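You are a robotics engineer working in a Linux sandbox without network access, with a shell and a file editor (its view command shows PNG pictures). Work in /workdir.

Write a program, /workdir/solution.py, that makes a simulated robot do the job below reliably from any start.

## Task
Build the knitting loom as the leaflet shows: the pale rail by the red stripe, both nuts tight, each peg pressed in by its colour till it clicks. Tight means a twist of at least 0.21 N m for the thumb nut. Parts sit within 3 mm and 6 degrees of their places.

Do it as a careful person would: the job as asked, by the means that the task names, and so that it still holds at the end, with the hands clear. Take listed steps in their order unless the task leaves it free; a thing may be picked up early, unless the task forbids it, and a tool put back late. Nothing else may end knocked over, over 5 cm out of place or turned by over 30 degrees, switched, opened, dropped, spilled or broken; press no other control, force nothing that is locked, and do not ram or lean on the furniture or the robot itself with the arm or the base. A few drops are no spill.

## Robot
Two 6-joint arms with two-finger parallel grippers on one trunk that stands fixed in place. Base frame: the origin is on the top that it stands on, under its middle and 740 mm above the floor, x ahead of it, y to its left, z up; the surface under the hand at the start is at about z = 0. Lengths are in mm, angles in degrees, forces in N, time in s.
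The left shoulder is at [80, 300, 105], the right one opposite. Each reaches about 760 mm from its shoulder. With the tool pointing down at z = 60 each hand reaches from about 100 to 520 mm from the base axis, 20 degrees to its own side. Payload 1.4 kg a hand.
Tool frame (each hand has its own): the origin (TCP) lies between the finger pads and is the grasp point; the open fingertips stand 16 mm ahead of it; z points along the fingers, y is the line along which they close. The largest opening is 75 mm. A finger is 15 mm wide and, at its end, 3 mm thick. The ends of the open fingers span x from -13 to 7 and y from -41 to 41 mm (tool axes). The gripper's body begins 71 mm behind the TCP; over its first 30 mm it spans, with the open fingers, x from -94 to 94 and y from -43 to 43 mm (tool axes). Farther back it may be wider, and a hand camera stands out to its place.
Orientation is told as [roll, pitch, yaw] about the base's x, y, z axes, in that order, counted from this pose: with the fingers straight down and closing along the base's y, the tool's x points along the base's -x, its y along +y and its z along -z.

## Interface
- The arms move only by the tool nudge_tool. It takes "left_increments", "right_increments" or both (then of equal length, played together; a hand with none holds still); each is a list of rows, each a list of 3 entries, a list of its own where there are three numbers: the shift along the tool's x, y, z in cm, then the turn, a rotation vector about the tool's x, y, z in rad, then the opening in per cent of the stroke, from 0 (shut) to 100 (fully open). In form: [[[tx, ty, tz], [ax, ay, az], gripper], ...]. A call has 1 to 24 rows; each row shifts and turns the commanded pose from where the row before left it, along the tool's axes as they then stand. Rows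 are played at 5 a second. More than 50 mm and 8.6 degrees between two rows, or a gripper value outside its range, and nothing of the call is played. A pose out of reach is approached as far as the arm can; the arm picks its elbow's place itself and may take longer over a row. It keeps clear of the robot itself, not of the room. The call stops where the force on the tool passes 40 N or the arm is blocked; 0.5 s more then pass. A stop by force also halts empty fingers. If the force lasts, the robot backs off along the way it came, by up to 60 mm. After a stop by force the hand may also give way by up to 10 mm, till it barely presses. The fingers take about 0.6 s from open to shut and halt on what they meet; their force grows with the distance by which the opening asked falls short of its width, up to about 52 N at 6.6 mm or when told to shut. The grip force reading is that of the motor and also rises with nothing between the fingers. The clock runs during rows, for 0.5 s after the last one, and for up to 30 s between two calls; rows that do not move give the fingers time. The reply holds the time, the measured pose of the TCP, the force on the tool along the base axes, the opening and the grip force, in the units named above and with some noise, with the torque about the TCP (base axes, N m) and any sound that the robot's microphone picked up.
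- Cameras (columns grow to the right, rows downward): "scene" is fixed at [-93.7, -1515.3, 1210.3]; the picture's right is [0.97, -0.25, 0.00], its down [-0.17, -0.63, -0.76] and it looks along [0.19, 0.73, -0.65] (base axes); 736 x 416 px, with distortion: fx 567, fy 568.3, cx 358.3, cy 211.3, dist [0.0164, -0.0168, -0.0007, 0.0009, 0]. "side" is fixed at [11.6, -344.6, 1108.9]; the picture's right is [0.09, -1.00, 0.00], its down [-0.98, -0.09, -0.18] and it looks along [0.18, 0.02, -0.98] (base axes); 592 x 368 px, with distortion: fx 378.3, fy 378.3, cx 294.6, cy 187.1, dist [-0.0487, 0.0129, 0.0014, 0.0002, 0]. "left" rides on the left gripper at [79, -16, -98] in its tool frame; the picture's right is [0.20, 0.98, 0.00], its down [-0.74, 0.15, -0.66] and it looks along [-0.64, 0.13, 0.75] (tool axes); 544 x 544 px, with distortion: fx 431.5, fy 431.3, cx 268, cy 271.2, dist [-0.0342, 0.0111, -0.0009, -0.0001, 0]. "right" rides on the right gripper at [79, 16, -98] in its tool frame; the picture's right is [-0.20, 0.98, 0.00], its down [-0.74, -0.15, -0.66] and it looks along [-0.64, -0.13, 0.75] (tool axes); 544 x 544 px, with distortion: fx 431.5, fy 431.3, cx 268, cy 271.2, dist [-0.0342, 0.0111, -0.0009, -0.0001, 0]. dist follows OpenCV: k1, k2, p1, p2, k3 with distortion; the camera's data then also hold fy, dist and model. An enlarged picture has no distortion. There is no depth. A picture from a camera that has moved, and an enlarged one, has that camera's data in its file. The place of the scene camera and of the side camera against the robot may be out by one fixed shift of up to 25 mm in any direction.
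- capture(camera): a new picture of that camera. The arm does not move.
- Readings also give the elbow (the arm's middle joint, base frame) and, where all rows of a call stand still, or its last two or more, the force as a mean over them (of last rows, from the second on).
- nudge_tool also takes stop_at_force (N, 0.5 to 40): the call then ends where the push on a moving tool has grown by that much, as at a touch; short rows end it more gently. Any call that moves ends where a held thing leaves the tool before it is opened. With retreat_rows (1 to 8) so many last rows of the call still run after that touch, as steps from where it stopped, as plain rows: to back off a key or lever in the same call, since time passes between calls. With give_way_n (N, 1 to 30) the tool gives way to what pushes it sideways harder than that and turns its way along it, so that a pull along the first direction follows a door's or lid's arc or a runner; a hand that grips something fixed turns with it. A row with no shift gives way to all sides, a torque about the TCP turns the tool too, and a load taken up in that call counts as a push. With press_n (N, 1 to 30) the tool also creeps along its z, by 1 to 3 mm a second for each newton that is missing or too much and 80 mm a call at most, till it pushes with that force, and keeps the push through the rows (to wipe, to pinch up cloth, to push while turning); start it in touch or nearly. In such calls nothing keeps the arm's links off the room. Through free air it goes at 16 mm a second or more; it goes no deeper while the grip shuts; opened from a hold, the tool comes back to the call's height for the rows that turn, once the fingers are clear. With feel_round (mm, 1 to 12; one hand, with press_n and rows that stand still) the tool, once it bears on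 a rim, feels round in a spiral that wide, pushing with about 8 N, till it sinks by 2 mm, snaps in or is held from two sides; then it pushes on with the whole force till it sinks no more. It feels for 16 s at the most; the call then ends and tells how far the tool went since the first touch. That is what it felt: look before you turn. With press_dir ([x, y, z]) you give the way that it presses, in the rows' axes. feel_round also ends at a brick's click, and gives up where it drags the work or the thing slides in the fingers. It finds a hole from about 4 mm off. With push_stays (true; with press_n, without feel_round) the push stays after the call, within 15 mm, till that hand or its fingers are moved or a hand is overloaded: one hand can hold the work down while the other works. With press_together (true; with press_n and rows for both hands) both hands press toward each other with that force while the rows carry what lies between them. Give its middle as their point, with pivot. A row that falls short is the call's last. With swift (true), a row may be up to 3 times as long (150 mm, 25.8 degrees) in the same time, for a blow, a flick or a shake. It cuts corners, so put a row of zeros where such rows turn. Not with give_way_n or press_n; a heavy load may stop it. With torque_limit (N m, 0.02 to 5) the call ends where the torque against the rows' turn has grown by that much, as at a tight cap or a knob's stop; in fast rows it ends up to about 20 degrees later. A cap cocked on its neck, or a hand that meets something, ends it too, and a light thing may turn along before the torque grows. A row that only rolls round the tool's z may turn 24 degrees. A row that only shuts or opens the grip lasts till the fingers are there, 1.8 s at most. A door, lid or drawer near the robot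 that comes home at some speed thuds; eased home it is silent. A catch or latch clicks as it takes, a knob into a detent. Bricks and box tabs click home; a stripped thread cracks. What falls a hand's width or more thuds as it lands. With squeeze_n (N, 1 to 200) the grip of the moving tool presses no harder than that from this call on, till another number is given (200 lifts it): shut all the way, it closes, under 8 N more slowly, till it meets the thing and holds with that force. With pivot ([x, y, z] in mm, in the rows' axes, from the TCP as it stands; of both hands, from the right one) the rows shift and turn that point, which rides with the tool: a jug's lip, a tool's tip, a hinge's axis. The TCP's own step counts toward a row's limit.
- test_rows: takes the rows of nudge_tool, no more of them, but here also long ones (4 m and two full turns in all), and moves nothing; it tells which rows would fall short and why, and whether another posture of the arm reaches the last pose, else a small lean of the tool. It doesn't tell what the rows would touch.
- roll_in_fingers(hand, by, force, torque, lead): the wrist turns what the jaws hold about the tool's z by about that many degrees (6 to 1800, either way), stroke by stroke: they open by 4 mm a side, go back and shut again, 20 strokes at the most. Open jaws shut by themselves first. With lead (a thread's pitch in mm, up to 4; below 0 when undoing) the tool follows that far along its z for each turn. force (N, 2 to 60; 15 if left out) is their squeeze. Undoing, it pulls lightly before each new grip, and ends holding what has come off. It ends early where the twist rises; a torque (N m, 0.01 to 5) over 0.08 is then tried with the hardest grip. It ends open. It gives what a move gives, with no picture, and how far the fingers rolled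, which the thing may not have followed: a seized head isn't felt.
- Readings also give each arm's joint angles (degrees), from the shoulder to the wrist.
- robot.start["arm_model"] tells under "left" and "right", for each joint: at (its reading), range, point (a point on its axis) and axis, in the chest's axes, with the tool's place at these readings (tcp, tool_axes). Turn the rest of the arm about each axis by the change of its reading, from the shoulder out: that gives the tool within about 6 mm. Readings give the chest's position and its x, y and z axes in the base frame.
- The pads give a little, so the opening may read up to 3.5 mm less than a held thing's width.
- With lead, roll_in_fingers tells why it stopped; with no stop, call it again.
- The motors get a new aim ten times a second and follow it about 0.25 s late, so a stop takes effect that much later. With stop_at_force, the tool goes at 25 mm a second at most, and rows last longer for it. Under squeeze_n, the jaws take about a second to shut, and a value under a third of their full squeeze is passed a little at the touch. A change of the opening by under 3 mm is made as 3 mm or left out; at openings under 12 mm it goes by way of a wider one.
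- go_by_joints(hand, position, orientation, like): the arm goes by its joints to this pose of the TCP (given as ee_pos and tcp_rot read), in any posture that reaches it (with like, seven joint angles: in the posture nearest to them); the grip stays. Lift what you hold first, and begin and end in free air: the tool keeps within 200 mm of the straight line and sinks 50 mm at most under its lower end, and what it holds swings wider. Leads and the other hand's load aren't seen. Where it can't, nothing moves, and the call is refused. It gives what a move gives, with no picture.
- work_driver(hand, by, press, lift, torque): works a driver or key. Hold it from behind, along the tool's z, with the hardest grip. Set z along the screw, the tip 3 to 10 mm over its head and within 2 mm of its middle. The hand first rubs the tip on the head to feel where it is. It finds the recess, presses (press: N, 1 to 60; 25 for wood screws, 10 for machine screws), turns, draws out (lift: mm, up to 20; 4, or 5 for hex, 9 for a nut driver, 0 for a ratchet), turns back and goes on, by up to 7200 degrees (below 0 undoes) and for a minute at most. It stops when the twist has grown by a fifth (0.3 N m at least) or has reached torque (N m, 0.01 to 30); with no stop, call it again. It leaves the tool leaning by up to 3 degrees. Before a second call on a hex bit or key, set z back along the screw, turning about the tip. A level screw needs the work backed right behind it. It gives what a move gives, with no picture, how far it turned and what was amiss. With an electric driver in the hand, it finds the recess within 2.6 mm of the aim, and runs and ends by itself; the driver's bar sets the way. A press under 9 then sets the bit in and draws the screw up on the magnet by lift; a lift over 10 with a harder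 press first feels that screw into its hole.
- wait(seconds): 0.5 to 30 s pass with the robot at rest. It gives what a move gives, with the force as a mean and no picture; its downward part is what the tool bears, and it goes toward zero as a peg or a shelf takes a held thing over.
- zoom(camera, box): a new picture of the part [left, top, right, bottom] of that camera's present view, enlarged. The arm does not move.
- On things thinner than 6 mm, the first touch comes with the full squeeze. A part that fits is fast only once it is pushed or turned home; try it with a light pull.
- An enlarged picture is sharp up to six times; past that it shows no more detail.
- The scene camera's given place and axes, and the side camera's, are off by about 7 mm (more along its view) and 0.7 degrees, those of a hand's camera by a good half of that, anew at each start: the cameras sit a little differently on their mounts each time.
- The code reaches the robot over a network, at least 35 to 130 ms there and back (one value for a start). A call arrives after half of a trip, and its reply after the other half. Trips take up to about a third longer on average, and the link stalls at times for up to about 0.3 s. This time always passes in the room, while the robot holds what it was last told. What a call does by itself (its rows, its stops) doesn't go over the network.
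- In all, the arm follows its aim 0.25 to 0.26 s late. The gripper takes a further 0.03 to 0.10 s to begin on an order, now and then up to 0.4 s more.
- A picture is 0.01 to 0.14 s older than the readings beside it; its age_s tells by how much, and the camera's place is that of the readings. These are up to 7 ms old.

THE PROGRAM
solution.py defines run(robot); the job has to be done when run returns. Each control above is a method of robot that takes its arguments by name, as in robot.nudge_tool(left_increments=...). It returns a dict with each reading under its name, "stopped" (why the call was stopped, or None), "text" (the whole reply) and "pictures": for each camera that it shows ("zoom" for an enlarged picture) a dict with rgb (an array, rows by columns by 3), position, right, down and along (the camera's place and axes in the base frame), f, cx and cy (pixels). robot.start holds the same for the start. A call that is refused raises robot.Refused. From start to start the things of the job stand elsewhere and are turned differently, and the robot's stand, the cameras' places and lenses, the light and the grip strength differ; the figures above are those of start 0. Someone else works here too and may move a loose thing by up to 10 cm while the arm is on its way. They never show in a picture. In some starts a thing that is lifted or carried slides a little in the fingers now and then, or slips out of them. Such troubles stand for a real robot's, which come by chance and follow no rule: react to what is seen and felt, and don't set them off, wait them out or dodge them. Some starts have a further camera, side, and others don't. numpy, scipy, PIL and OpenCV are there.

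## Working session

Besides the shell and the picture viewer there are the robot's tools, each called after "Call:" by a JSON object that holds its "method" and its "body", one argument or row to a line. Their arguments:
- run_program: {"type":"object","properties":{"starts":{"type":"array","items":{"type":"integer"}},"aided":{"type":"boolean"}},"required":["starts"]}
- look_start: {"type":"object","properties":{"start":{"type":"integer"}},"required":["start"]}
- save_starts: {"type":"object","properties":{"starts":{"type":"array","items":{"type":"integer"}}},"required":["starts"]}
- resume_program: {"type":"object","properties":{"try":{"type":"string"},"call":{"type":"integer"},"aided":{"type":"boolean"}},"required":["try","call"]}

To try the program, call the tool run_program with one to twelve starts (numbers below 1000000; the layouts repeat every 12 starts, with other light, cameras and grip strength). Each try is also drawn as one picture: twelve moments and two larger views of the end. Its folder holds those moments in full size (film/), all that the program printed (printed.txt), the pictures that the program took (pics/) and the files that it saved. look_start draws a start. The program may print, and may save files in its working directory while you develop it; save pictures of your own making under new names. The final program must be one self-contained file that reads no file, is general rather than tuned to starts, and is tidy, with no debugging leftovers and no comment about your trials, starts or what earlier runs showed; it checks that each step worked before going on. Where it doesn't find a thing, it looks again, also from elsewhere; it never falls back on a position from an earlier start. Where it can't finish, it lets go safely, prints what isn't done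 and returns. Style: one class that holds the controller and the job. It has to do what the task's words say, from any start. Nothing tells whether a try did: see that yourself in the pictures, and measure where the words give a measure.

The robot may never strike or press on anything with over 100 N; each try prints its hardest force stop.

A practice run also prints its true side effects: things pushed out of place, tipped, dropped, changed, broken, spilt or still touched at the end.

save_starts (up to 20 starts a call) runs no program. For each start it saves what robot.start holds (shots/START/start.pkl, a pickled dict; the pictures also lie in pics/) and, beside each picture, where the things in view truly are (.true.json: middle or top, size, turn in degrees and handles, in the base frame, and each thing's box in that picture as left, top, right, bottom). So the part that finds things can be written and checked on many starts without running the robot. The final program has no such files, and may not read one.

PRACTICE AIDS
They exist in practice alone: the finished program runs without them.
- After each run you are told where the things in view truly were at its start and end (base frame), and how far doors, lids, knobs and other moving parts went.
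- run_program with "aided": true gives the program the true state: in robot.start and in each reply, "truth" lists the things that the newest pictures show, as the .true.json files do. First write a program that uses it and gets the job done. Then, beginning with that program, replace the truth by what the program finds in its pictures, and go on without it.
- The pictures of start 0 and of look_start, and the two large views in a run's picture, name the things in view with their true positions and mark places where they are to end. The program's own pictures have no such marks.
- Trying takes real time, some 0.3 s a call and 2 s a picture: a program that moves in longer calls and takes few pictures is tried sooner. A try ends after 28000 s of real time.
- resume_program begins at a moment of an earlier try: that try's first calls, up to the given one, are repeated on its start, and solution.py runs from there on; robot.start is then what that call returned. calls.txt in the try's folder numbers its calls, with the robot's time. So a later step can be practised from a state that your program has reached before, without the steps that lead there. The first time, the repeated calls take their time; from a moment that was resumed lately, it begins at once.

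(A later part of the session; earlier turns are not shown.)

```bash
cd /workdir && cat src/f_job.py
```

```text
    # ------------------------------------------------------------ handling parts

    def confirm(self, item, close):
        """Makes sure that a part still lies where it did; if it doesn't, finds it and calls for a new plan."""
        marks = np.outer((0, 50), EX if item.kind in SLABS else EZ)
        before = place(item.pose, marks)
        self.look()
        seen = item.seen
        if close or not seen:
            self.look(close=middle_of(item))
        seen = seen or item.seen
        if not seen:
            if item.parent is not self.table and item.parent.seen:
                self.tie(item, self.table, item.pose, ON_TABLE)
            self.distrust(item)
        if abs(place(item.pose, marks) - before).max() > 7:
            item.tried = []
            raise RuntimeError(f"a {item.kind} part has moved")
        if not seen:
            raise RuntimeError(f"a {item.kind} part doesn't show from close by")

    def distrust(self, item):
        """Stops relying on where a part was thought to be, and looks for it."""
        if item.missed:
            self.mirages.append(thing(item.kind, item.pose))
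        item.missed += 1
        self.rise(20)
        self.find(item)

    def find(self, item):
        if not self.search(item.kind, lambda: item.seen, middle_of(item)):
            self.forget(item)

    def check_hold(self, close=None):
        """Looks how the held part sits in the fingers."""
        for doubt in (spread(0.2, 0.2, 0.4, 0.2), spread(3, 3, 5, 2), spread(7, 5, 14, 4)):
            self.loosen(self.held, lever(self.held.pose[:3, 3] - place(self.hand.pose, EZ * GRIP_DEPTH)) @ doubt)
            self.look(close=close)
            if self.held.seen:
                return
        raise RuntimeError("the held part doesn't show in the fingers")

    def slant(self):
        """By how many degrees the held part's top is tipped forward from the line of the fingers."""
        return heading_of(-self.held.local[[2, 0], 2])

    def well_held(self):
        """Whether the held part can be built in from the way that it sits in the fingers."""
        item, spot = self.held, EZ * (PEG_HEAD if self.held.kind in PEGS else NUT_GRIP)
        off_pads = norm(place(item.local, spot) - EZ * GRIP_DEPTH)
        if item.kind in PEGS:
            return -10 < self.slant() < 98 and off_pads < 6
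        return item.local[2, 2] < -0.99 and (item.kind in SLABS or off_pads < 3.5)

    def grasp(self, choice):
        item, grip = choice.item, choice.grip
        if item is None:
            raise RuntimeError("the fingers can't get at a part")
        note('pick', item.kind, middle_of(item), choice.risk, grip)  # DEV
        item.tried.append(grip)
        hover = hand_on(item, grip, HOVER)
        roomy = all(self.room(hand, STROKE, [])[1] > 20 for hand in (self.hand.pose, hover))
        self.opening = STROKE if roomy and not self.hindrance([hover], STROKE) else grip.opening
        self.travel(hover)
        self.confirm(item, close=True)
        self.set_fingers(grip.opening)
        above = 28 if item.kind in RAILS else 22
        self.line(hand_on(item, grip, above))
        self.settle(hand_on(item, grip, above), tolerance=1.2)
        self.confirm(item, close=False)
        self.creep(hand_on(item, grip, above - 6))
        free = self.push
        self.creep(hand_on(item, grip, 4))
        if self.push < free + 8:
            self.line(hand_on(item, grip), 20)
        note('at grip', twist_between(hand_on(item, grip), self.hand.pose) * DEG, self.reply['right_force'])  # DEV
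        if self.push > free + 8 and (self.hand.pose - hand_on(item, grip))[2, 3] > 3:
            raise RuntimeError(f"the fingers met something beside a {item.kind} part")
        self.set_fingers(0)
        if abs(self.width - grip.width + 0.8) > 3:
            raise RuntimeError(f"the fingers missed a {item.kind} part")
        self.held, self.mishaps, item.tried = item, 0, []
        spot = place(item.pose, grip.spot)
        self.tie(item, self.hand, level(spot, grip.skew) @ shifted(item.pose, -spot), spread(1.5, 0.7, 2, 3))

    def pick(self, kind):
        choice, parts = self.best_pick(kind), self.loose(kind)
        if choice.item is None:
            self.distrust(parts[self.mishaps % len(parts)])
        self.grasp(choice)
        self.line(self.hand_at(self.aim) @ pose(at=-30 * EZ))
        self.check_hold()
        note('held', self.width, place(choice.item.local, choice.grip.spot), choice.item.local[:3, 2])  # DEV

    def let_go(self, parent, frame, doubt, seat=None):
        """Opens the fingers; the part that they held now rests on parent."""
        item = self.held
        self.set_fingers(min(self.width + 12, STROKE))
        self.held = None
        self.tie(item, parent, frame, doubt, seat)

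    def withdraw(self):
        self.line(self.hand_at(self.aim) @ pose(at=-32 * EZ))
        self.look()

    def put_down(self):
        hand, item = self.best_resting_place(), self.held
        note('put down', hand[:3, 3])  # DEV
        self.travel(shifted(hand, 25 * EZ))
        self.line(shifted(hand, 8 * EZ))
        self.creep(shifted(hand, 4 * EZ))
        self.creep(hand)
        self.let_go(self.table, resting(item.kind, item.pose), LAID)
        self.withdraw()

    def stand_peg_up(self):
        """Swivels the held peg between the fingertips from lying to hanging, against the edge of a rail."""
        lane, peg = self.best_lane(), self.held
        self.travel(self.swivel_way(lane)[0])
        self.check_hold()
        way, head = self.swivel_way(lane), place(peg.local, EZ * PEG_HEAD)
        note('swivel', lane[:3, 3], head, peg.local[:3, 2])  # DEV
        self.line(way[1])
        self.set_fingers(0, 8)
        for hand in way[2:]:
            self.line(hand, 40)
            note(' sw', twist_between(hand, self.hand.pose) * DEG, self.width, self.reply['right_force'])  # DEV
        self.set_fingers(0)
        self.tie(peg, self.hand, pose(at=place(self.hand.pose, head) - EZ * PEG_HEAD),
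                 lever(-EZ * PEG_HEAD) @ spread(1.5, 1, 5, 0))
        self.check_hold()
        note('swivelled', self.width, place(peg.local, EZ * PEG_HEAD), peg.local[:3, 2])  # DEV

    def hand_over(self, goal, height):
        """The hand's pose that holds its part this far above the goal."""
        return shifted(goal.parent.pose @ goal.local, EZ * height) @ inverse(self.held.local)

    def height_over(self, goal):
        return (self.held.pose - goal.parent.pose @ goal.local)[2, 3]

    def thread_on(self, step, goal):
        """Lowers the held part from close above its pins or its hole, and tells whether they took."""
        self.check_hold(close=self.held.pose[:3, 3])
        self.settle(self.hand_over(goal, step.entry + 7), self.held.local[:3, 3], 0.9)
        for above in (4, 1.2):
            self.creep(self.hand_over(goal, step.entry + above))
        free = self.push
        for depth in (2.2, 4.5):
            if self.push < free + 5:
                self.line(self.hand_over(goal, step.entry - depth), 15)
                note('in', step.kind, self.off(goal), self.push - free)  # DEV
        on_rim = step.kind in PEGS and self.push > free + 8
        return self.height_over(goal) < step.entry - 2 - 0.7 * (step.kind == "nut") and not on_rim

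    def clicked(self):
        return self.heard.rfind("snap") > self.heard.rfind("pop")

    def press_home(self, goal):
        """Pushes the held peg down, with its head kept over the hole, till it clicks."""
        aside = np.zeros(3)
        for height in np.arange(self.height_over(goal) - 2, -16, -1.5):
            astray = place(self.held.pose - goal.parent.pose @ goal.local, EZ * PEG_HEAD) * (1, 1, 0)
            aside -= np.clip(0.7 * astray, -2, 2)
            self.line(shifted(self.hand_over(goal, height), aside), 20)
            note('  press', height, self.off(goal), aside @ self.hand.pose[:3, :3], self.push)  # DEV
            if self.clicked() or norm(astray) > 4 or self.push > PRESS_LIMIT - 14 * (self.height_over(goal) > 6):
                break

    def seat(self, step, parent):
        """Sets the held part on its pins, on its stud or into its hole; further tries spiral outward."""
        item, goal = self.held, self.best_seating(step, parent)
        self.travel(self.hand_over(goal, step.entry + 22))
        self.confirm(self.all_of("stand")[0], close=False)
        if not item.seen:
            self.check_hold()
        centred = goal.local
        for attempt in range(12):
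            goal.local = shifted(centred, turn_about(EZ, 137.5 * attempt)[0] * 0.55 * np.sqrt(max(attempt - 1, 0)))
            note('attempt', attempt, (goal.parent.pose @ (goal.local - centred))[:3, 3] @ self.hand.pose[:3, :2])  # DEV
            self.line(self.hand_over(goal, step.entry + 8), 40)
            self.settle(self.hand_over(goal, step.entry + 8), item.local[:3, 3], 2)
            self.check_hold()
            if not self.well_held():
                raise RuntimeError(f"the {step.name} has slid in the fingers")
            if self.thread_on(step, goal):
                break
        else:
            raise RuntimeError(f"the {step.name} doesn't go into its place")
        if step.kind == "nut":
            self.start_nut(step, goal)
        else:
            self.push_down(step, goal)

    def leave(self, step, goal):
        seat = pose(goal.local[:3, :3], (*step.seat, step.height + max(self.height_over(goal), 0)))
        self.let_go(goal.parent, goal.parent.pose @ seat, spread(0.4, 1.2, 0.5 + (step.kind in PEGS), 0.3), step.seat)

    def push_down(self, step, goal):
        """Pushes the held part all the way into its place, lets go and checks that it is home."""
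        item, self.heard = self.held, ""
        with suppress(RuntimeError):
            if step.kind in PEGS:
                self.press_home(goal)
            else:
                self.line(self.hand_over(goal, -1.5), 25)
                note('down', self.off(goal), self.push)  # DEV
        self.relax()
        if not self.clicked() and (step.kind in PEGS or self.height_over(goal) > 2):
            self.check_hold()
            *aside, height = (item.pose - goal.parent.pose @ goal.local)[:3, 3]
            if height > (step.entry - 4 if step.kind in PEGS else 4) or norm(aside) > 3:
                raise RuntimeError(f"the {step.name} has missed its place")
        self.leave(step, goal)
        self.withdraw()
        item.fast = self.clicked() if step.kind in PEGS else self.sits(item, step)
        note('left', step.kind, item.fast, item.seen, twist_between(goal.local, item.local) * DEG)  # DEV

    @staticmethod
    def sits(item, step):
        """Whether the last view showed the part upright in its place."""
        off = norm(item.local[:3, 3] - (*step.seat, step.height))
        return bool(item.seen) and off < 2.5 and item.local[2, 2] > 0.997

    def push_again(self, item, step):
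        """Takes a new grip on a part that is in its place but not home."""
        goal = goal_of(step, item.parent, heading_of(item.local[:3, 0]))
        self.grasp(self.best_grip([item], self.obstacles(), direct=True))
        self.push_down(step, goal)
        item.fast = item.fast or self.sits(item, step)

    # ------------------------------------------------------------ nuts

    def roll_at(self, nut):
        """How far the hand is turned clockwise from facing away from the arm's foot."""
        return wrapped(heading_of(nut.pose[:3, 3] - self.arm.points[0]) - heading_of(-self.hand_at(self.aim)[:3, 0]))

    def hand_round(self, nut, roll, sunk=0.0):
        bearing = heading_of(nut.pose[:3, 3] - self.arm.points[0])
        return pose(facing(bearing - roll), nut.pose[:3, 3] + EZ * (NUT_GRIP + GRIP_DEPTH - sunk))

    def turn_nut(self, nut, start, end, push=0):
        """Turns the hand about the stud and gives the twist that the wrist then reports."""
        path = [self.aim]
        for roll in np.linspace(start, end, 2 + int(abs(end - start) / 20))[1:]:
            path.append(self.reach(self.hand_round(nut, roll, push + PITCH * (roll + SWEEP) / 360), path[-1]))
        self.lead = np.zeros(6)
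        self.play(path[1:] + path[-1:], swift=True)
        return self.reply["right_torque"][2]

    def start_nut(self, step, goal):
        """Gives the held nut its first turn under a light push, and lets go if it has sunk onto the thread."""
        nut = self.held
        push = (self.hand_round(nut, 0) - self.hand_over(goal, THREAD_START - 1))[2, 3]
        with suppress(RuntimeError):
            self.turn_nut(nut, self.roll_at(nut), SWEEP, push)
        if self.height_over(goal) > THREAD_START + 2:
            raise RuntimeError(f"the {step.name} hasn't caught its thread")
        self.leave(step, goal)

    def straddle(self, nut):
        """Brings the open fingers down on both sides of a nut on its stud."""
        self.opening = NUT_OPENING
        self.travel(self.hand_round(nut, 0, -35))
        self.confirm(nut.parent, close=False)
        self.settle(self.hand_round(nut, 0, -20), tolerance=1.2)
        self.line(self.hand_round(nut, 0), 30)

    def tighten(self, nut, step):
        """Runs the nut down in quick strokes, then turns it on by feel until it is tight."""
        if norm(self.hand.pose[:3, 3] - self.hand_round(nut, 0)[:3, 3]) > 12:
            self.straddle(nut)
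        idle, twists = [], [0, 0]
        for _ in range(24):
            self.turn_nut(nut, self.roll_at(nut), -SWEEP)
            self.look(close=middle_of(nut))
            gap = nut.local[2, 3] - step.height
            note('nut', nut.seen, nut.local[:3, 3], twist_between(self.hand_round(nut, -SWEEP), self.hand.pose) * DEG)  # DEV
            quick = gap > PITCH and nut.seen and max(twists) < 0.12
            if norm(self.hand.pose[:3, 3] - self.hand_round(nut, -SWEEP)[:3, 3]) > 2 or not quick:
                self.settle(self.hand_round(nut, -SWEEP), tolerance=1.2)
            self.set_fingers(0, 20 if quick else 200)
            if self.width < 20:
                self.lose(nut)
                raise RuntimeError(f"the {step.name} has come off its stud")
            if quick:
                idle.append(self.turn_nut(nut, -SWEEP, SWEEP))
            else:
                nut.fast = self.feel_tight(nut, min(np.median(idle or [0.1]), 0.2), twists) and abs(gap) < 3
            self.set_fingers(NUT_OPENING)
            sunk = shifted(nut.pose, -EZ * np.clip(gap, 0, PITCH * SWEEP / 180))
            self.tie(nut, nut.parent, sunk, spread(0.2, 0.5, 0.3, 0), nut.seat)
            if nut.fast:
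                print(f"The {step.name} is tight at {twists[-1]:.2f} N m.")
                break
        self.withdraw()

    def feel_tight(self, nut, idle, twists):
        """One slow stroke, in steps that shrink as the twists grow. Tells whether the nut got tight."""
        roll, first = -SWEEP, len(twists)
        while roll < SWEEP:
            stride = np.clip(50 * (TIGHT - twists[-1]), 1.5, 15 if max(twists[:first]) < 0.1 else 5)
            twists.append(self.turn_nut(nut, roll, min(roll + stride, SWEEP)) - idle)
            roll += stride
            if min(twists[-2:]) > TIGHT or sum(twist > 0.85 * TIGHT for twist in twists[first:]) > 7:
                break
        note('twists', idle, np.array(twists[first:]))  # DEV
        self.turn_nut(nut, self.roll_at(nut), self.roll_at(nut) - 2.5)
        return np.mean(twists[-3:]) > 0.85 * TIGHT

    # ------------------------------------------------------------ the job

    def parent_of(self, step):
        if not self.all_of(step.on) and not self.search(step.on, lambda: self.all_of(step.on), self.hand.pose[:3, 3]):
            raise RuntimeError(f"the {step.on} is nowhere to be seen")
        return self.all_of(step.on)[0]

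    def part_in(self, step):
        """The part that sits in this step's place, if any."""
        return next((item for item in self.all_of(step.kind)
                     if item.seat == step.seat and item.parent.kind == step.on), None)

    def loose(self, *kinds):
        return [item for item in self.all_of(*kinds) if item.parent.kind in ("table", "holder")]

    def advance(self, step):
        """Does the next thing that this step needs."""
        parent, item = self.parent_of(step), self.part_in(step)
        if self.held and (self.held.kind != step.kind or self.mishaps > 2 or not self.well_held()):
            self.put_down()
        elif self.held and self.slant() > 22:
            self.stand_peg_up()
        elif self.held:
            self.seat(step, parent)
        elif item and step.kind == "nut":
            self.tighten(item, step)
        elif item:
            self.push_again(item, step)
        elif self.loose(step.kind):
            self.pick(step.kind)
        elif not self.search(step.kind, lambda: self.loose(step.kind), parent.pose[:3, 3]):
            raise RuntimeError(f"the {step.name} is nowhere to be seen")

    def lose(self, item):
        """The part has fallen, and should lie somewhere below where it was."""
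        self.tie(item, self.table, resting(item.kind, item.pose), ON_TABLE)
        item.missed = 1

    def recover(self):
        """Gets the hand clear after something went wrong, and looks for what it may have lost."""
        self.play([self.aim] * 3)
        lost = self.held if self.width < 8 else None
        self.mishaps += 1
        if lost:
            self.held = None
            self.lose(lost)
        if not self.held:
            self.set_fingers(self.opening or min(self.width + 12, STROKE))
        self.rise(35)
        if lost:
            self.opening = STROKE
            self.find(lost)

    def done(self, step):
        return bool(self.part_in(step) and self.part_in(step).fast)

    def persist(self, action, achieved, tries=36):
        """Repeats an action until its aim is achieved, and recovers from whatever goes wrong on the way."""
        troubled = False
        for _ in range(tries):
            if achieved() and not troubled:
                break
            note('=='); self.snap()  # DEV
            try:
                (self.recover if troubled else action)()
                troubled = False
            except (RuntimeError, ValueError, LookupError, self.robot.Refused) as trouble:
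                note('TROUBLE', trouble)  # DEV
                print(f"Setback: {trouble}")
                troubled = True
        return achieved()

    def retire(self):
        """Lays down what the hand still holds and takes it clear of the work."""
        if self.held:
            self.put_down()
        self.travel(self.hand_at(HOME))

    def build(self):
        self.persist(self.make_way, lambda: norm(self.left_joints() - FOLDED) < 20, 2)
        self.persist(self.survey, lambda: self.things, 4)
        for step in leaflet():
            note('STEP', step.name)  # DEV
            if not self.persist(lambda: self.advance(step), lambda: self.done(step)):
                break
        self.persist(self.retire, lambda: not self.held and norm(self.joints - HOME) < 10, 8)
        undone = [step.name for step in leaflet() if not self.done(step)]
        print(f"Not done: {', '.join(undone)}." if undone else "The loom is built.")


def run(robot):
    LoomBuilder(robot).build()
```

```bash
cd /workdir && cat src/a_geo.py
```

```text
"""Builds the knitting loom with the right arm, guided by that hand's camera.

Lengths are in mm, joint angles in degrees and poses are 4 x 4 matrices. The world frame has the
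table top at z = 0 and keeps the arm's foot where the arm model puts it.
"""
from contextlib import suppress
from functools import cache
from itertools import combinations, permutations, product
from types import SimpleNamespace as Record

import cv2
import numpy as np
from scipy.spatial import ConvexHull
from scipy.spatial.transform import Rotation

norm = np.linalg.norm
EX, EY, EZ = np.eye(3)
DOWN = np.diag([-1.0, 1.0, -1.0])


# ---------------------------------------------------------------- poses

def turn(vector):
    """The rotation matrix of a rotation vector in radians."""
    return cv2.Rodrigues(np.asarray(vector, float))[0]


def turn_about(axis, degrees):
    return turn(np.radians(degrees) * axis)


def turn_vector(matrix):
    return Rotation.from_matrix(matrix).as_rotvec()


def pose(rotation=np.eye(3), at=(0, 0, 0)):
    result = np.eye(4)
    result[:3, :3], result[:3, 3] = rotation, at
    return result


def frame_of(axes, at):
    return pose(Rotation.from_matrix(np.array(axes).T).as_matrix(), at)


def inverse(frame):
    return pose(frame[:3, :3].T, -frame[:3, :3].T @ frame[:3, 3])


def place(frame, points):
    return np.asarray(points, float) @ frame[:3, :3].T + frame[:3, 3]


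def shifted(frame, by):
    return pose(frame[:3, :3], frame[:3, 3] + by)


def twisted(frame, twist):
    """The frame shifted by twist[:3] and turned about its own origin by twist[3:]."""
    return pose(turn(twist[3:]) @ frame[:3, :3], frame[:3, 3] + twist[:3])


def twist_between(start, end):
    return np.r_[end[:3, 3] - start[:3, 3], turn_vector(end[:3, :3] @ start[:3, :3].T)]


def level(at, heading):
    """An upright frame with its x axis at this heading in degrees."""
    return pose(turn_about(EZ, heading), at)


def facing(heading, lean=0):
    """The hand's axes when its camera looks along this heading and its fingers lean that way."""
    return turn_about(EZ, heading) @ turn_about(EY, -lean) @ DOWN


def heading_of(vector):
    return np.degrees(np.arctan2(vector[1], vector[0]))


def wrapped(angle, period=360):
    return (angle + period / 2) % period - period / 2


def unit(vector):
    return vector / norm(vector, axis=-1, keepdims=True)


def spread(across, up, tilt, spin):
    """How unsure a pose is: each column is a twist of one standard deviation."""
    return np.diag([across, across, up, *np.radians([tilt, tilt, spin])])


def both(rotation):
    """A rotation applied to the two halves of a twist."""
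    return np.kron(np.eye(2), rotation)


def lever(offset):
    """Carries a twist over to a point at this offset."""
    result = np.eye(6)
    result[:3, 3:] = np.cross(offset, np.eye(3))
    return result


# ---------------------------------------------------------------- the arm

JOINTS, STROKE = [0, 1, 3, 4, 5, 6], 75
STICTION = np.array([0.3, -0.3, 0.3, -0.45, 0.5, 0.6])  # degrees, signed so that a wiggle barely moves the tool
DRAG = np.array([0.15, 0.2, 0.22, 0.55, 0.35, 0.8])  # degrees by which a moving joint trails its command
WIGGLE = (2.5, -2.2, 1.9, -1.6, 1.35, -1.1, 0.8, -0.5, 0)
MASSES = (1.2, 1.0, 0.45, 0.4, 0.6)  # kg, from the upper arm to the gripper
NEAR, FAR, TUCKED = (-15, 107, 85, 90, 0), (-5, 84, 83, 90, 0), (-28, 120, 85, 90)
HOME, AFIELD, FOLDED = np.array([-75.0, *NEAR]), (5, 95, 80, 90, 0), (0, -22, 48, 80, 90, 0)
# Postures that together show all of the table within reach, and each joint at work.
VIEWS = np.array([(-12, -5, 106, 78, 90, 38), (24, -28, 121, 63, 90, 0), (9, 1, 101, 84, 66, -17),
                  (50, 1, 101, 84, 115, 16), (44, -5, 106, 78, 90, -72),
                  *[(bearing, *TUCKED, -108) for bearing in (45, 0, -50)], (-75, *NEAR),
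                  *[(bearing, *FAR) for bearing in (-80, -55, -28, 0, 28, 53, 77)],
                  *[(bearing, *NEAR) for bearing in (77, 47, 15, -15, -45)],
                  *[(bearing, *TUCKED, 108) for bearing in (-45, 0, 50)]], float)


def arm_of(start, side):
    model = start["arm_model"][side]
    chest = pose(np.array(start["chest axes"]).T, start["chest position"])
    return Record(at=np.array(model["at"])[JOINTS], limits=np.array(model["range"])[JOINTS].T,
                  points=place(chest, model["point"])[JOINTS],
                  axes=unit(np.array(model["axis"])[JOINTS]) @ chest[:3, :3].T,
                  tool=chest @ frame_of(model["tool_axes"], model["tcp"]))


def tool_of(reply):
    return pose(Rotation.from_euler("xyz", reply["right_tcp_rot"], degrees=True).as_matrix() @ DOWN,
                reply["right_ee_pos"])


def posture(arm, joints):
    """The tool's pose, its twist for a degree of each joint, and the places and axes of the joints."""
    moved, points, axes = np.eye(4), np.zeros((6, 3)), np.zeros((6, 3))
    for number, (point, axis, angle) in enumerate(zip(arm.points, arm.axes, joints - arm.at)):
        points[number], axes[number], rotation = place(moved, point), moved[:3, :3] @ axis, turn_about(axis, angle)
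        moved = moved @ pose(rotation, point - rotation @ point)
    tool = moved @ arm.tool
    return Record(tool=tool, points=points, axes=axes,
                  rates=np.radians(np.c_[np.cross(axes, tool[:3, 3] - points), axes].T))


def rows_through(tools, opening):
    """The rows of nudge_tool that lead from the first of these poses through the others."""
    steps = [inverse(before) @ after for before, after in zip(tools, tools[1:])]
    return [[(step[:3, 3] / 10).tolist(), turn_vector(step[:3, :3]).tolist(), 100 * opening / STROKE] for step in steps]


def weight_on_joints(state):
    """The torque of the arm's own weight about each joint, in N m."""
    middles = [*(state.points[1:4] + state.points[2:5]) / 2, state.points[5], place(state.tool, (-44, 0, -90))]
    return np.array([sum(np.cross(middles[link] - state.points[joint], -0.0098 * MASSES[link] * EZ)
                         for link in range(max(joint - 1, 0), 5)) @ state.axes[joint] for joint in range(6)])


def joints_at(arm, tool, near=None):
    """The joint angles for a tool pose, whatever their limits, or None where the arm is too short."""
    joints = np.array([heading_of(tool[:3, 3] - arm.points[0]), 20, 85, 65, 90, 0]) if near is None else near
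    scale = np.repeat([1, 200], 3)
    for _ in range(25):
        state = posture(arm, joints)
        miss, rates = scale * twist_between(state.tool, tool), scale[:, None] * state.rates
        if norm(miss) < 0.01:
            return joints
        step = np.linalg.solve(rates.T @ rates + 0.005 * np.eye(6), rates.T @ miss)
        joints = joints + step * min(1, 35 / abs(step).max())
    return None


# ---------------------------------------------------------------- the kit and the hand

PLATE_TOP, BLOCK_TOP, PIN_TOP, STUD_TOP = 8, 34, 64, 82
PIN_X, PIN_Y, RAIL_LENGTH, BAR_LENGTH = 130, 28, 300, 88
PEG_LENGTH, PEG_SPIGOT, PEG_HEAD = 56, 12, 51
PEG_PLACES = (-80, -40, 0, 40, 80)
PEGS, RAILS, SLABS = ("orange", "teal"), ("pale", "dark"), ("pale", "dark", "bar", "holder")
SUPPORTS, FLOORS = ("stand", "holder", *RAILS), (0, 8, 18, 34, 56)  # what a part may fall on, and how high that is
HEIGHT = {"pale": 22, "dark": 22, "bar": 14, "nut": 15, "holder": 18}
WIDTH = {"pale": 26, "dark": 26, "bar": 26, "nut": 29.5, "holder": 90}
HOLES = {"pale": [(x, 0) for x in (-PIN_X, *PEG_PLACES, PIN_X)],
         "dark": [(x, 0) for x in (-PIN_X, *PEG_PLACES, PIN_X)],
         "bar": [(-PIN_Y, 0), (0, 0), (PIN_Y, 0)],
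         "nut": [(0, 0)],
         "holder": list(product((-84, -42, 0, 42, 84), (-22.5, 22.5)))}
HOLE_PITCH = {"pale": 40, "dark": 40, "bar": PIN_Y, "holder": 42}
COUNT = {"stand": 1, "holder": 1, "pale": 1, "dark": 1, "bar": 2, "nut": 2, "orange": 5, "teal": 5}


def solid(points, stuff, traced=True):
    """A convex piece of a thing; the outline of a traced one is looked for in pictures."""
    points = np.array(list(points), float)
    middle = (points.min(0) + points.max(0)) / 2
    planes = np.unique(ConvexHull(points).equations.round(6), axis=0)
    return Record(points=points, planes=planes, stuff=stuff, traced=traced, middle=middle,
                  half=np.ptp(points, axis=0) / 2, radius=norm(points - middle, axis=1).max())


def box(xs, ys, zs, stuff, traced=True, rounding=0.0):
    corners = np.array(list(product(xs, ys, zs)), float)
    if rounding:
        corners -= rounding * np.sign(corners - corners.mean(0))
        ball = unit(np.array([d for d in product((-2.0, -1, 0, 1, 2), repeat=3) if any(d)]))
        corners = (corners[:, None] + rounding * ball).reshape(-1, 3)
        corners = corners[ConvexHull(corners).vertices]
    return solid(corners, stuff, traced)


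def lathe(profile, stuff, x=0.0, y=0.0, sides=32, traced=True):
    """A turned piece round an upright axis, from pairs of height and radius."""
    angles = np.linspace(0, 2 * np.pi, sides, endpoint=False)
    return solid([(x + r * np.cos(a), y + r * np.sin(a), z) for z, r in profile for a in angles], stuff, traced)


def drilled(kind, length, stuff, bore):
    """A slab with holes. Of a grey or white one, only the face that is on top stands out against the table."""
    side, top = WIDTH[kind] / 2, HEIGHT[kind]
    xs, ys, mouths = (-length / 2, length / 2), (-side, side), [(x, y, top) for x, y in HOLES[kind]]
    if kind in RAILS:
        pieces, mouths = [box(xs, ys, (0, top), stuff)], mouths + [(x, 0, -0.02) for x in (-PIN_X, PIN_X)]
    else:
        pieces = [box(xs, ys, (0, top - 0.1), "flank", traced=False), box(xs, ys, (top - 0.1, top), stuff)]
    if kind == "bar":
        pieces.append(box(xs, (side, side + 0.02), (0, top - 0.1), "edge"))
        mouths += [(x, y, -0.02) for x, y in HOLES[kind]]
    lining = "bore" if stuff == "steel" else "hole"
    return pieces + [lathe([(z, bore), (z + 0.02, bore)], lining, x, y) for x, y, z in mouths]


def stand_shape():
    pieces = [box((-160, 160), (-60, 60), (0, PLATE_TOP), "black", rounding=2.6),
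              box((-100, 100), (-56.1, -44), (PLATE_TOP, PLATE_TOP + 0.3), "red")]
    for x in (-PIN_X, PIN_X):
        pieces.append(box((x - 20, x + 20), (-48, 48), (PLATE_TOP, BLOCK_TOP), "pale", rounding=1.6))
        for y, top, tip in ((-PIN_Y, PIN_TOP, 2.8), (0, STUD_TOP, 3.5), (PIN_Y, PIN_TOP, 2.8)):
            pieces.append(lathe([(BLOCK_TOP, 3.9), (top - 2, 3.9), (top, tip)], "steel", x, y))
    return pieces


def peg_shape(colour):
    return [lathe([(0, 2.8), (2, 3.97), (PEG_SPIGOT, 3.97)], colour), lathe([(11.8, 6.17), (45.6, 6.17)], colour),
            lathe([(45.6, 6.17), (49, 7.94), (52.9, 7.94), (PEG_LENGTH, 4.8)], colour)]


def hand_shape(opening):
    """The fingers and their slides in the tool frame."""
    tip = [(6.5, 16, 0, 1.9), (-5, 16, 0, 1.9), (7, -14, 0, 7.5), (-30, -14, 0, 7.5)]
    root = tip[2:] + [(7, -54, 2, 24), (7, -66, 2, 24), (-90, -52, 4, 24), (-90, -66, 4, 24)]
    pieces = [solid([(x, side * (opening / 2 + y), z) for x, z, *ys in outline for y in ys], "finger", outline is tip)
              for side in (-1, 1) for outline in (tip, root)]
    half = max(43, opening / 2 + 23)
    return pieces + [box((-94, 8), (-half, half), (-88, -61), "finger", traced=False)]


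SHAPES = {"stand": stand_shape(),
          "holder": drilled("holder", 210, "white", 4.5),
          "pale": drilled("pale", RAIL_LENGTH, "pale", 4.22),
          "dark": drilled("dark", RAIL_LENGTH, "dark", 4.22),
          "bar": drilled("bar", BAR_LENGTH, "steel", 4.55),
          "nut": [lathe([(4.5, 14.57), (15, 14.57)], "brass"), lathe([(0, 8), (4.5, 8)], "brass", traced=False),
                  *[lathe([(z, 4.35), (z + 0.02, 4.35)], "bore") for z in (15, -0.02)]],
          "orange": peg_shape("orange"),
          "teal": peg_shape("teal")}


def thing(kind, frame, shape=None):
    return Record(kind=kind, pose=frame, shape=SHAPES[kind] if shape is None else shape,
                  seen=None, missed=0, fast=False, tried=[])


def lying_peg(middle, heading, floor=0.0):
    """The pose of a peg that rests on its head and shoulder, with the head toward this heading."""
    rotation = turn_about(EZ, heading) @ turn_about(EY, 87)
    return pose(rotation, np.r_[middle[:2], floor + 6.85] - rotation[:, 2] * PEG_LENGTH / 2)


def peg_along(middle, axis):
    return pose(turn_about(EZ, heading_of(axis)) @ turn(np.arccos(axis[2]) * EY), middle - axis * PEG_LENGTH / 2)


def middle_of(item):
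    return place(item.pose, EZ * (PEG_LENGTH if item.kind in PEGS else HEIGHT.get(item.kind, 0)) / 2)


def distance(one, other):
    return norm(middle_of(one) - middle_of(other))


def lies(item):
    return item.kind in PEGS and item.pose[2, 2] < 0.9


def roll_of(frame):
    """Whether a thing is upright, on its side or upside down: 0, 90 or 180 degrees."""
    return 90 * round(np.degrees(np.arccos(np.clip(frame[2, 2], -1, 1))) / 90)


def tipped(item):
    return item.kind not in PEGS and roll_of(item.pose) > 0


def rolled(kind, middle, heading, roll, floor=0.0):
    """The pose of a slab or nut that rests on a floor, rolled about its x axis by some right angles."""
    rotation = turn_about(EZ, heading) @ turn_about(EX, roll)
    rise = (WIDTH if roll % 180 else HEIGHT)[kind] / 2
    return pose(rotation, np.r_[middle[:2], floor + rise] - rotation[:, 2] * HEIGHT[kind] / 2)


def askew(frame):
    return 0.15 < abs(frame[2, 2]) < 0.98


def resting(kind, frame, floor=0.0):
    """The nearest pose in which the thing lies on a floor of this height."""
    middle, roll = middle_of(thing(kind, frame)), roll_of(frame)
    if kind in PEGS:
        return lying_peg(middle, heading_of(frame[:3, 2]), floor)
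    if kind == "stand":
        return level((*middle[:2], floor), heading_of(frame[:3, 0]))
    return rolled(kind, middle, heading_of(frame[:3, 2]) + 90 if roll == 90 else heading_of(frame[:3, 0]), roll, floor)


def twins_of(item):
    """The poses that are easily mistaken for a thing's own: end for end, a hole further along, or rolled over."""
    middle, twins = middle_of(item), []
    if lies(item):
        twins.append(level(middle, 180) @ shifted(item.pose, -middle))
    if item.kind in SLABS:
        twins += [item.pose @ pose(at=way * HOLE_PITCH[item.kind] * EX) for way in (-1, 1)]
    if item.kind in ("nut", "bar", *RAILS):
        floor, roll = (item.pose - resting(item.kind, item.pose))[2, 3], roll_of(item.pose)
        rolls = [90 - roll] if item.kind == "bar" else [roll + more for more in (90, 180, 270)]
        twins += [rolled(item.kind, middle, heading_of(item.pose[:3, 0]), other, floor) for other in rolls]
    return twins


def first_hits(eye, rays, things):
    """For each ray: the depth and the stuff of the first piece that it meets, and that thing's number."""
    depth, owner = np.full(len(rays), np.inf), np.full(len(rays), -1)
    stuff = np.full(len(rays), "table", object)
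    for number, item in enumerate(things):
        start, ways = place(inverse(item.pose), eye), rays @ item.pose[:3, :3]
        directions = unit(ways)
        for piece in item.shape:
            offset = piece.middle - start
            near = np.flatnonzero(offset @ offset - (directions @ offset) ** 2 < piece.radius ** 2)
            if not len(near):
                continue
            rate = ways[near] @ piece.planes[:, :3].T + 1e-12
            reach = -(piece.planes[:, :3] @ start + piece.planes[:, 3]) / rate
            enter = np.where(rate < 0, reach, 0).max(1)
            hit = (enter < np.where(rate > 0, reach, np.inf).min(1)) & (enter < depth[near])
            depth[near[hit]], stuff[near[hit]], owner[near[hit]] = enter[hit], piece.stuff, number
    return depth, stuff, owner


def bears(supports, item, floor):
    """Whether there is a floor of this height under a thing's middle, or under the lower end of a leaning peg."""
    along = item.pose[:3, 2 if item.kind in PEGS else 0]
    shifts = (-16, 0, 16) if abs(along[2]) < 0.1 else np.array([18, 26, 34]) * -np.sign(along[2])
    spots = [np.r_[(middle_of(item) + shift * along)[:2], 200] for shift in shifts]
    return not floor or abs(max(200 - first_hits(spot, -EZ[None], supports)[0][0] for spot in spots) - floor) < 1


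def fixtures_of(start):
    """The robot's own parts that stand on the table: its mast and both feet."""
    feet = [start["arm_model"][side]["point"][0][:2] for side in ("left", "right")]
    pieces = [lathe([(0, 48), (30, 48)], "robot"), lathe([(0, 36), (400, 36)], "robot")]
    for x, y in feet:
        pieces += [lathe([(0, 55), (145, 55)], "robot", x, y),
                   box((x - 37, x + 37), (y - 100, y + 100), (0, 8), "robot")]
    return thing("robot", np.eye(4), pieces)


def skin_of(shape, spacing):
    """Points along all edges of a shape's pieces, at about this spacing."""
    points = []
    for piece in shape:
        faces = ConvexHull(piece.points).simplices
        for edge in {tuple(sorted(pair)) for face in faces for pair in combinations(face, 2)}:
            first, last = piece.points[list(edge)]
            points.append(np.linspace(first, last, 2 + int(norm(first - last) / spacing)))
    points = np.vstack(points)
    return points[np.unique(np.rint(points / (0.6 * spacing)), axis=0, return_index=True)[1]]


@cache
def hand_skin(opening):
    """Points on the fingers, the gripper's body and its camera, in the tool frame."""
    fingers = hand_shape(opening)
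    body = [box((70, 105), (-8, 42), (-135, -88), "robot"), box((0, 70), (-20, 30), (-135, -100), "robot"),
            lathe([(-220, 48), (-130, 48), (-88, 35)], "robot", -44, sides=16)]
    return np.vstack([skin_of(fingers[0:4:2], 3), skin_of([fingers[1], *fingers[3:], *body], 10)])


@cache
def thing_skin(kind):
    return skin_of(SHAPES[kind], 6)


def clearance(points, things, enough=30.0):
    """The least gap between these points and the things, counted up to enough."""
    for item in things:
        local = place(inverse(item.pose), points)
        for piece in item.shape:
            if piece.stuff not in ("hole", "bore"):
                near = local[(abs(local - piece.middle) < piece.half + max(enough, 0)).all(1)]
                if len(near):
                    enough = min(enough, (near @ piece.planes[:, :3].T + piece.planes[:, 3]).max(1).min())
    return enough


def overlap(one, other):
    skin = thing_skin(one.kind)
    waist = skin * (1, 1, 0) + skin[:, 2].max() / 2 * EZ
    return distance(one, other) < 9 or clearance(place(one.pose, np.vstack([skin, waist])), [other], 0) < -4.5


def coincide(one, other):
    return one.kind == other.kind and distance(one, other) < 6 and one.pose[:, 2] @ other.pose[:, 2] > 0.97


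# ---------------------------------------------------------------- the grips and the steps

GRIP_DEPTH = 9.5  # how far ahead of the TCP the fingertips hold a part
LEANS = (0, 15, -15, 28, -28, 42, -42)
PRESS_LEAN = 8  # degrees; leaning so, the soft wrist doesn't dodge sideways under a push
PRESS_LIMIT = 31  # N
NUT_GRIP, NUT_OPENING, PITCH = 12, 42, 1.25
THREAD_START = 7.3  # how far above its bar a nut rests on the thread
TIGHT = 0.32  # N m, half as much again as the job asks for


def grips_at(spot, width, headings, leans=LEANS, direct=(), cost=0.0, twists=((0, 0),)):
    """Grips on one spot of a part; with a direct lean, it can be built in without being put down first.

    The fingers may be skew, so that they turn the part as they shut, or canted to one side.
    """
    return [Record(spot=np.array(spot), width=width, opening=STROKE, heading=heading, lean=lean, skew=skew, cant=cant,
                   direct=lean in direct, cost=cost + abs(lean - leans[0]) / 30 + abs(skew) / 6 + abs(cant) / 3)
            for heading, lean, (skew, cant) in product(headings, leans, twists)]


def grips_for(item):
    """The ways to take a part. A tipped nut is taken so that the hand can then lean far the other way."""
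    roll, around = roll_of(item.pose), range(0, 360, 20)
    if lies(item):
        twists = (0, 0), (18, 0), (-18, 0), (0, 12), (0, -12)
        yield from grips_at(EZ * PEG_HEAD, 16, [0], direct=LEANS[::2], twists=twists)
        yield from grips_at(EZ * PEG_HEAD, 16, [180], twists=twists)
        for along in (34, 20):
            yield from grips_at(EZ * along, 12.5, (0, 180), twists=twists)
        for aside, heading in ((0, 90), (0, 270), (3.5, 90), (-3.5, 270)):
            yield from grips_at((0, aside, PEG_LENGTH / 2), PEG_LENGTH, [heading], cost=1 + abs(aside) / 3)
    elif item.kind in PEGS:
        yield from grips_at(EZ * PEG_HEAD, 16, around, [PRESS_LEAN + lean for lean in LEANS], [PRESS_LEAN])
    elif item.kind in SLABS:
        high, width = EZ * HEIGHT[item.kind] / 2 + 7 * item.pose[2, :3], (HEIGHT if roll == 90 else WIDTH)[item.kind]
        for along in (0, -15, 15):
            if not roll:
                yield from grips_at((along, 0, 9.5), width, (0, 180), direct=[0], cost=abs(along) / 15)
            yield from grips_at(high + along * EX, width, (0, 180), cost=abs(along) / 15)
    elif not roll:
        yield from grips_at(EZ * NUT_GRIP, WIDTH["nut"], around, direct=[0])
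    elif roll == 90:
        for way in (1, -1):
            yield from grips_at(EZ * 10, WIDTH["nut"], [90 * way], (28 * way, 15 * way, 0))
    else:
        yield from grips_at(EZ * 7, WIDTH["nut"], around, (-35, 42))
        yield from grips_at(EZ * 5, WIDTH["nut"], around, LEANS[:5], cost=5)


def hand_on(item, grip, back=0):
    """The hand's pose for a grip, drawn back along its fingers."""
    round_part = item.kind not in SLABS and roll_of(item.pose) != 90
    heading = heading_of(item.pose[:3, 2]) if lies(item) else 0 if round_part else heading_of(item.pose[:3, 0])
    axes = facing(heading + grip.heading + grip.skew, grip.lean) @ turn_about(EX, grip.cant)
    rise = abs(grip.lean) / 25 + abs(grip.cant) / 6
    return pose(axes, place(item.pose, grip.spot) + EZ * rise - axes[:, 2] * (GRIP_DEPTH + back))


def alike(one, other):
    """Whether two grips would probably fail for the same reason."""
    return (abs(one.lean - other.lean) < 20 and abs(wrapped(one.heading - other.heading)) < 50
            and norm(np.subtract(one.spot, other.spot)) < 5)


def leaflet():
    """The steps in their order: which part goes where on what, and how far above that it first meets it."""
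    def step(name, kind, on, seat, height, entry, headings=range(0, 360, 20)):
        return Record(name=name, kind=kind, on=on, seat=seat, height=height, entry=entry, headings=headings)

    rail_top = BLOCK_TOP + HEIGHT["pale"]
    bar_top, ends = rail_top + HEIGHT["bar"], (("left", -PIN_X), ("right", PIN_X))
    for rail, y in zip(RAILS, (-PIN_Y, PIN_Y)):
        yield step(f"{rail} rail", rail, "stand", (0, y), BLOCK_TOP, PIN_TOP - BLOCK_TOP, (0, 180))
    for end, x in ends:
        yield step(f"{end} clamp bar", "bar", "stand", (x, 0), rail_top, STUD_TOP - rail_top, (90, 270))
    for end, x in ends:
        yield step(f"{end} thumb nut", "nut", "stand", (x, 0), bar_top, STUD_TOP - bar_top)
    for rail, colours in (("dark", ("teal", "orange")), ("pale", ("orange", "teal"))):
        for number, x in enumerate(PEG_PLACES):
            yield step(f"peg {number + 1} of the {rail} rail", colours[number % 2], rail, (x, 0),
                       HEIGHT[rail] - PEG_SPIGOT, PEG_SPIGOT)


def goal_of(step, parent, heading):
    """Where a step's part is to sit on its parent, turned to this heading."""
    return Record(parent=parent, local=level((*step.seat, step.height), heading))


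def finished_loom(stand):
    """The parts as they will sit on the stand in the end."""
    parts = {"stand": stand}
    for step in leaflet():
        parts[step.kind] = thing(step.kind, parts[step.on].pose @ goal_of(step, stand, step.headings[0]).local)
        yield parts[step.kind]
```

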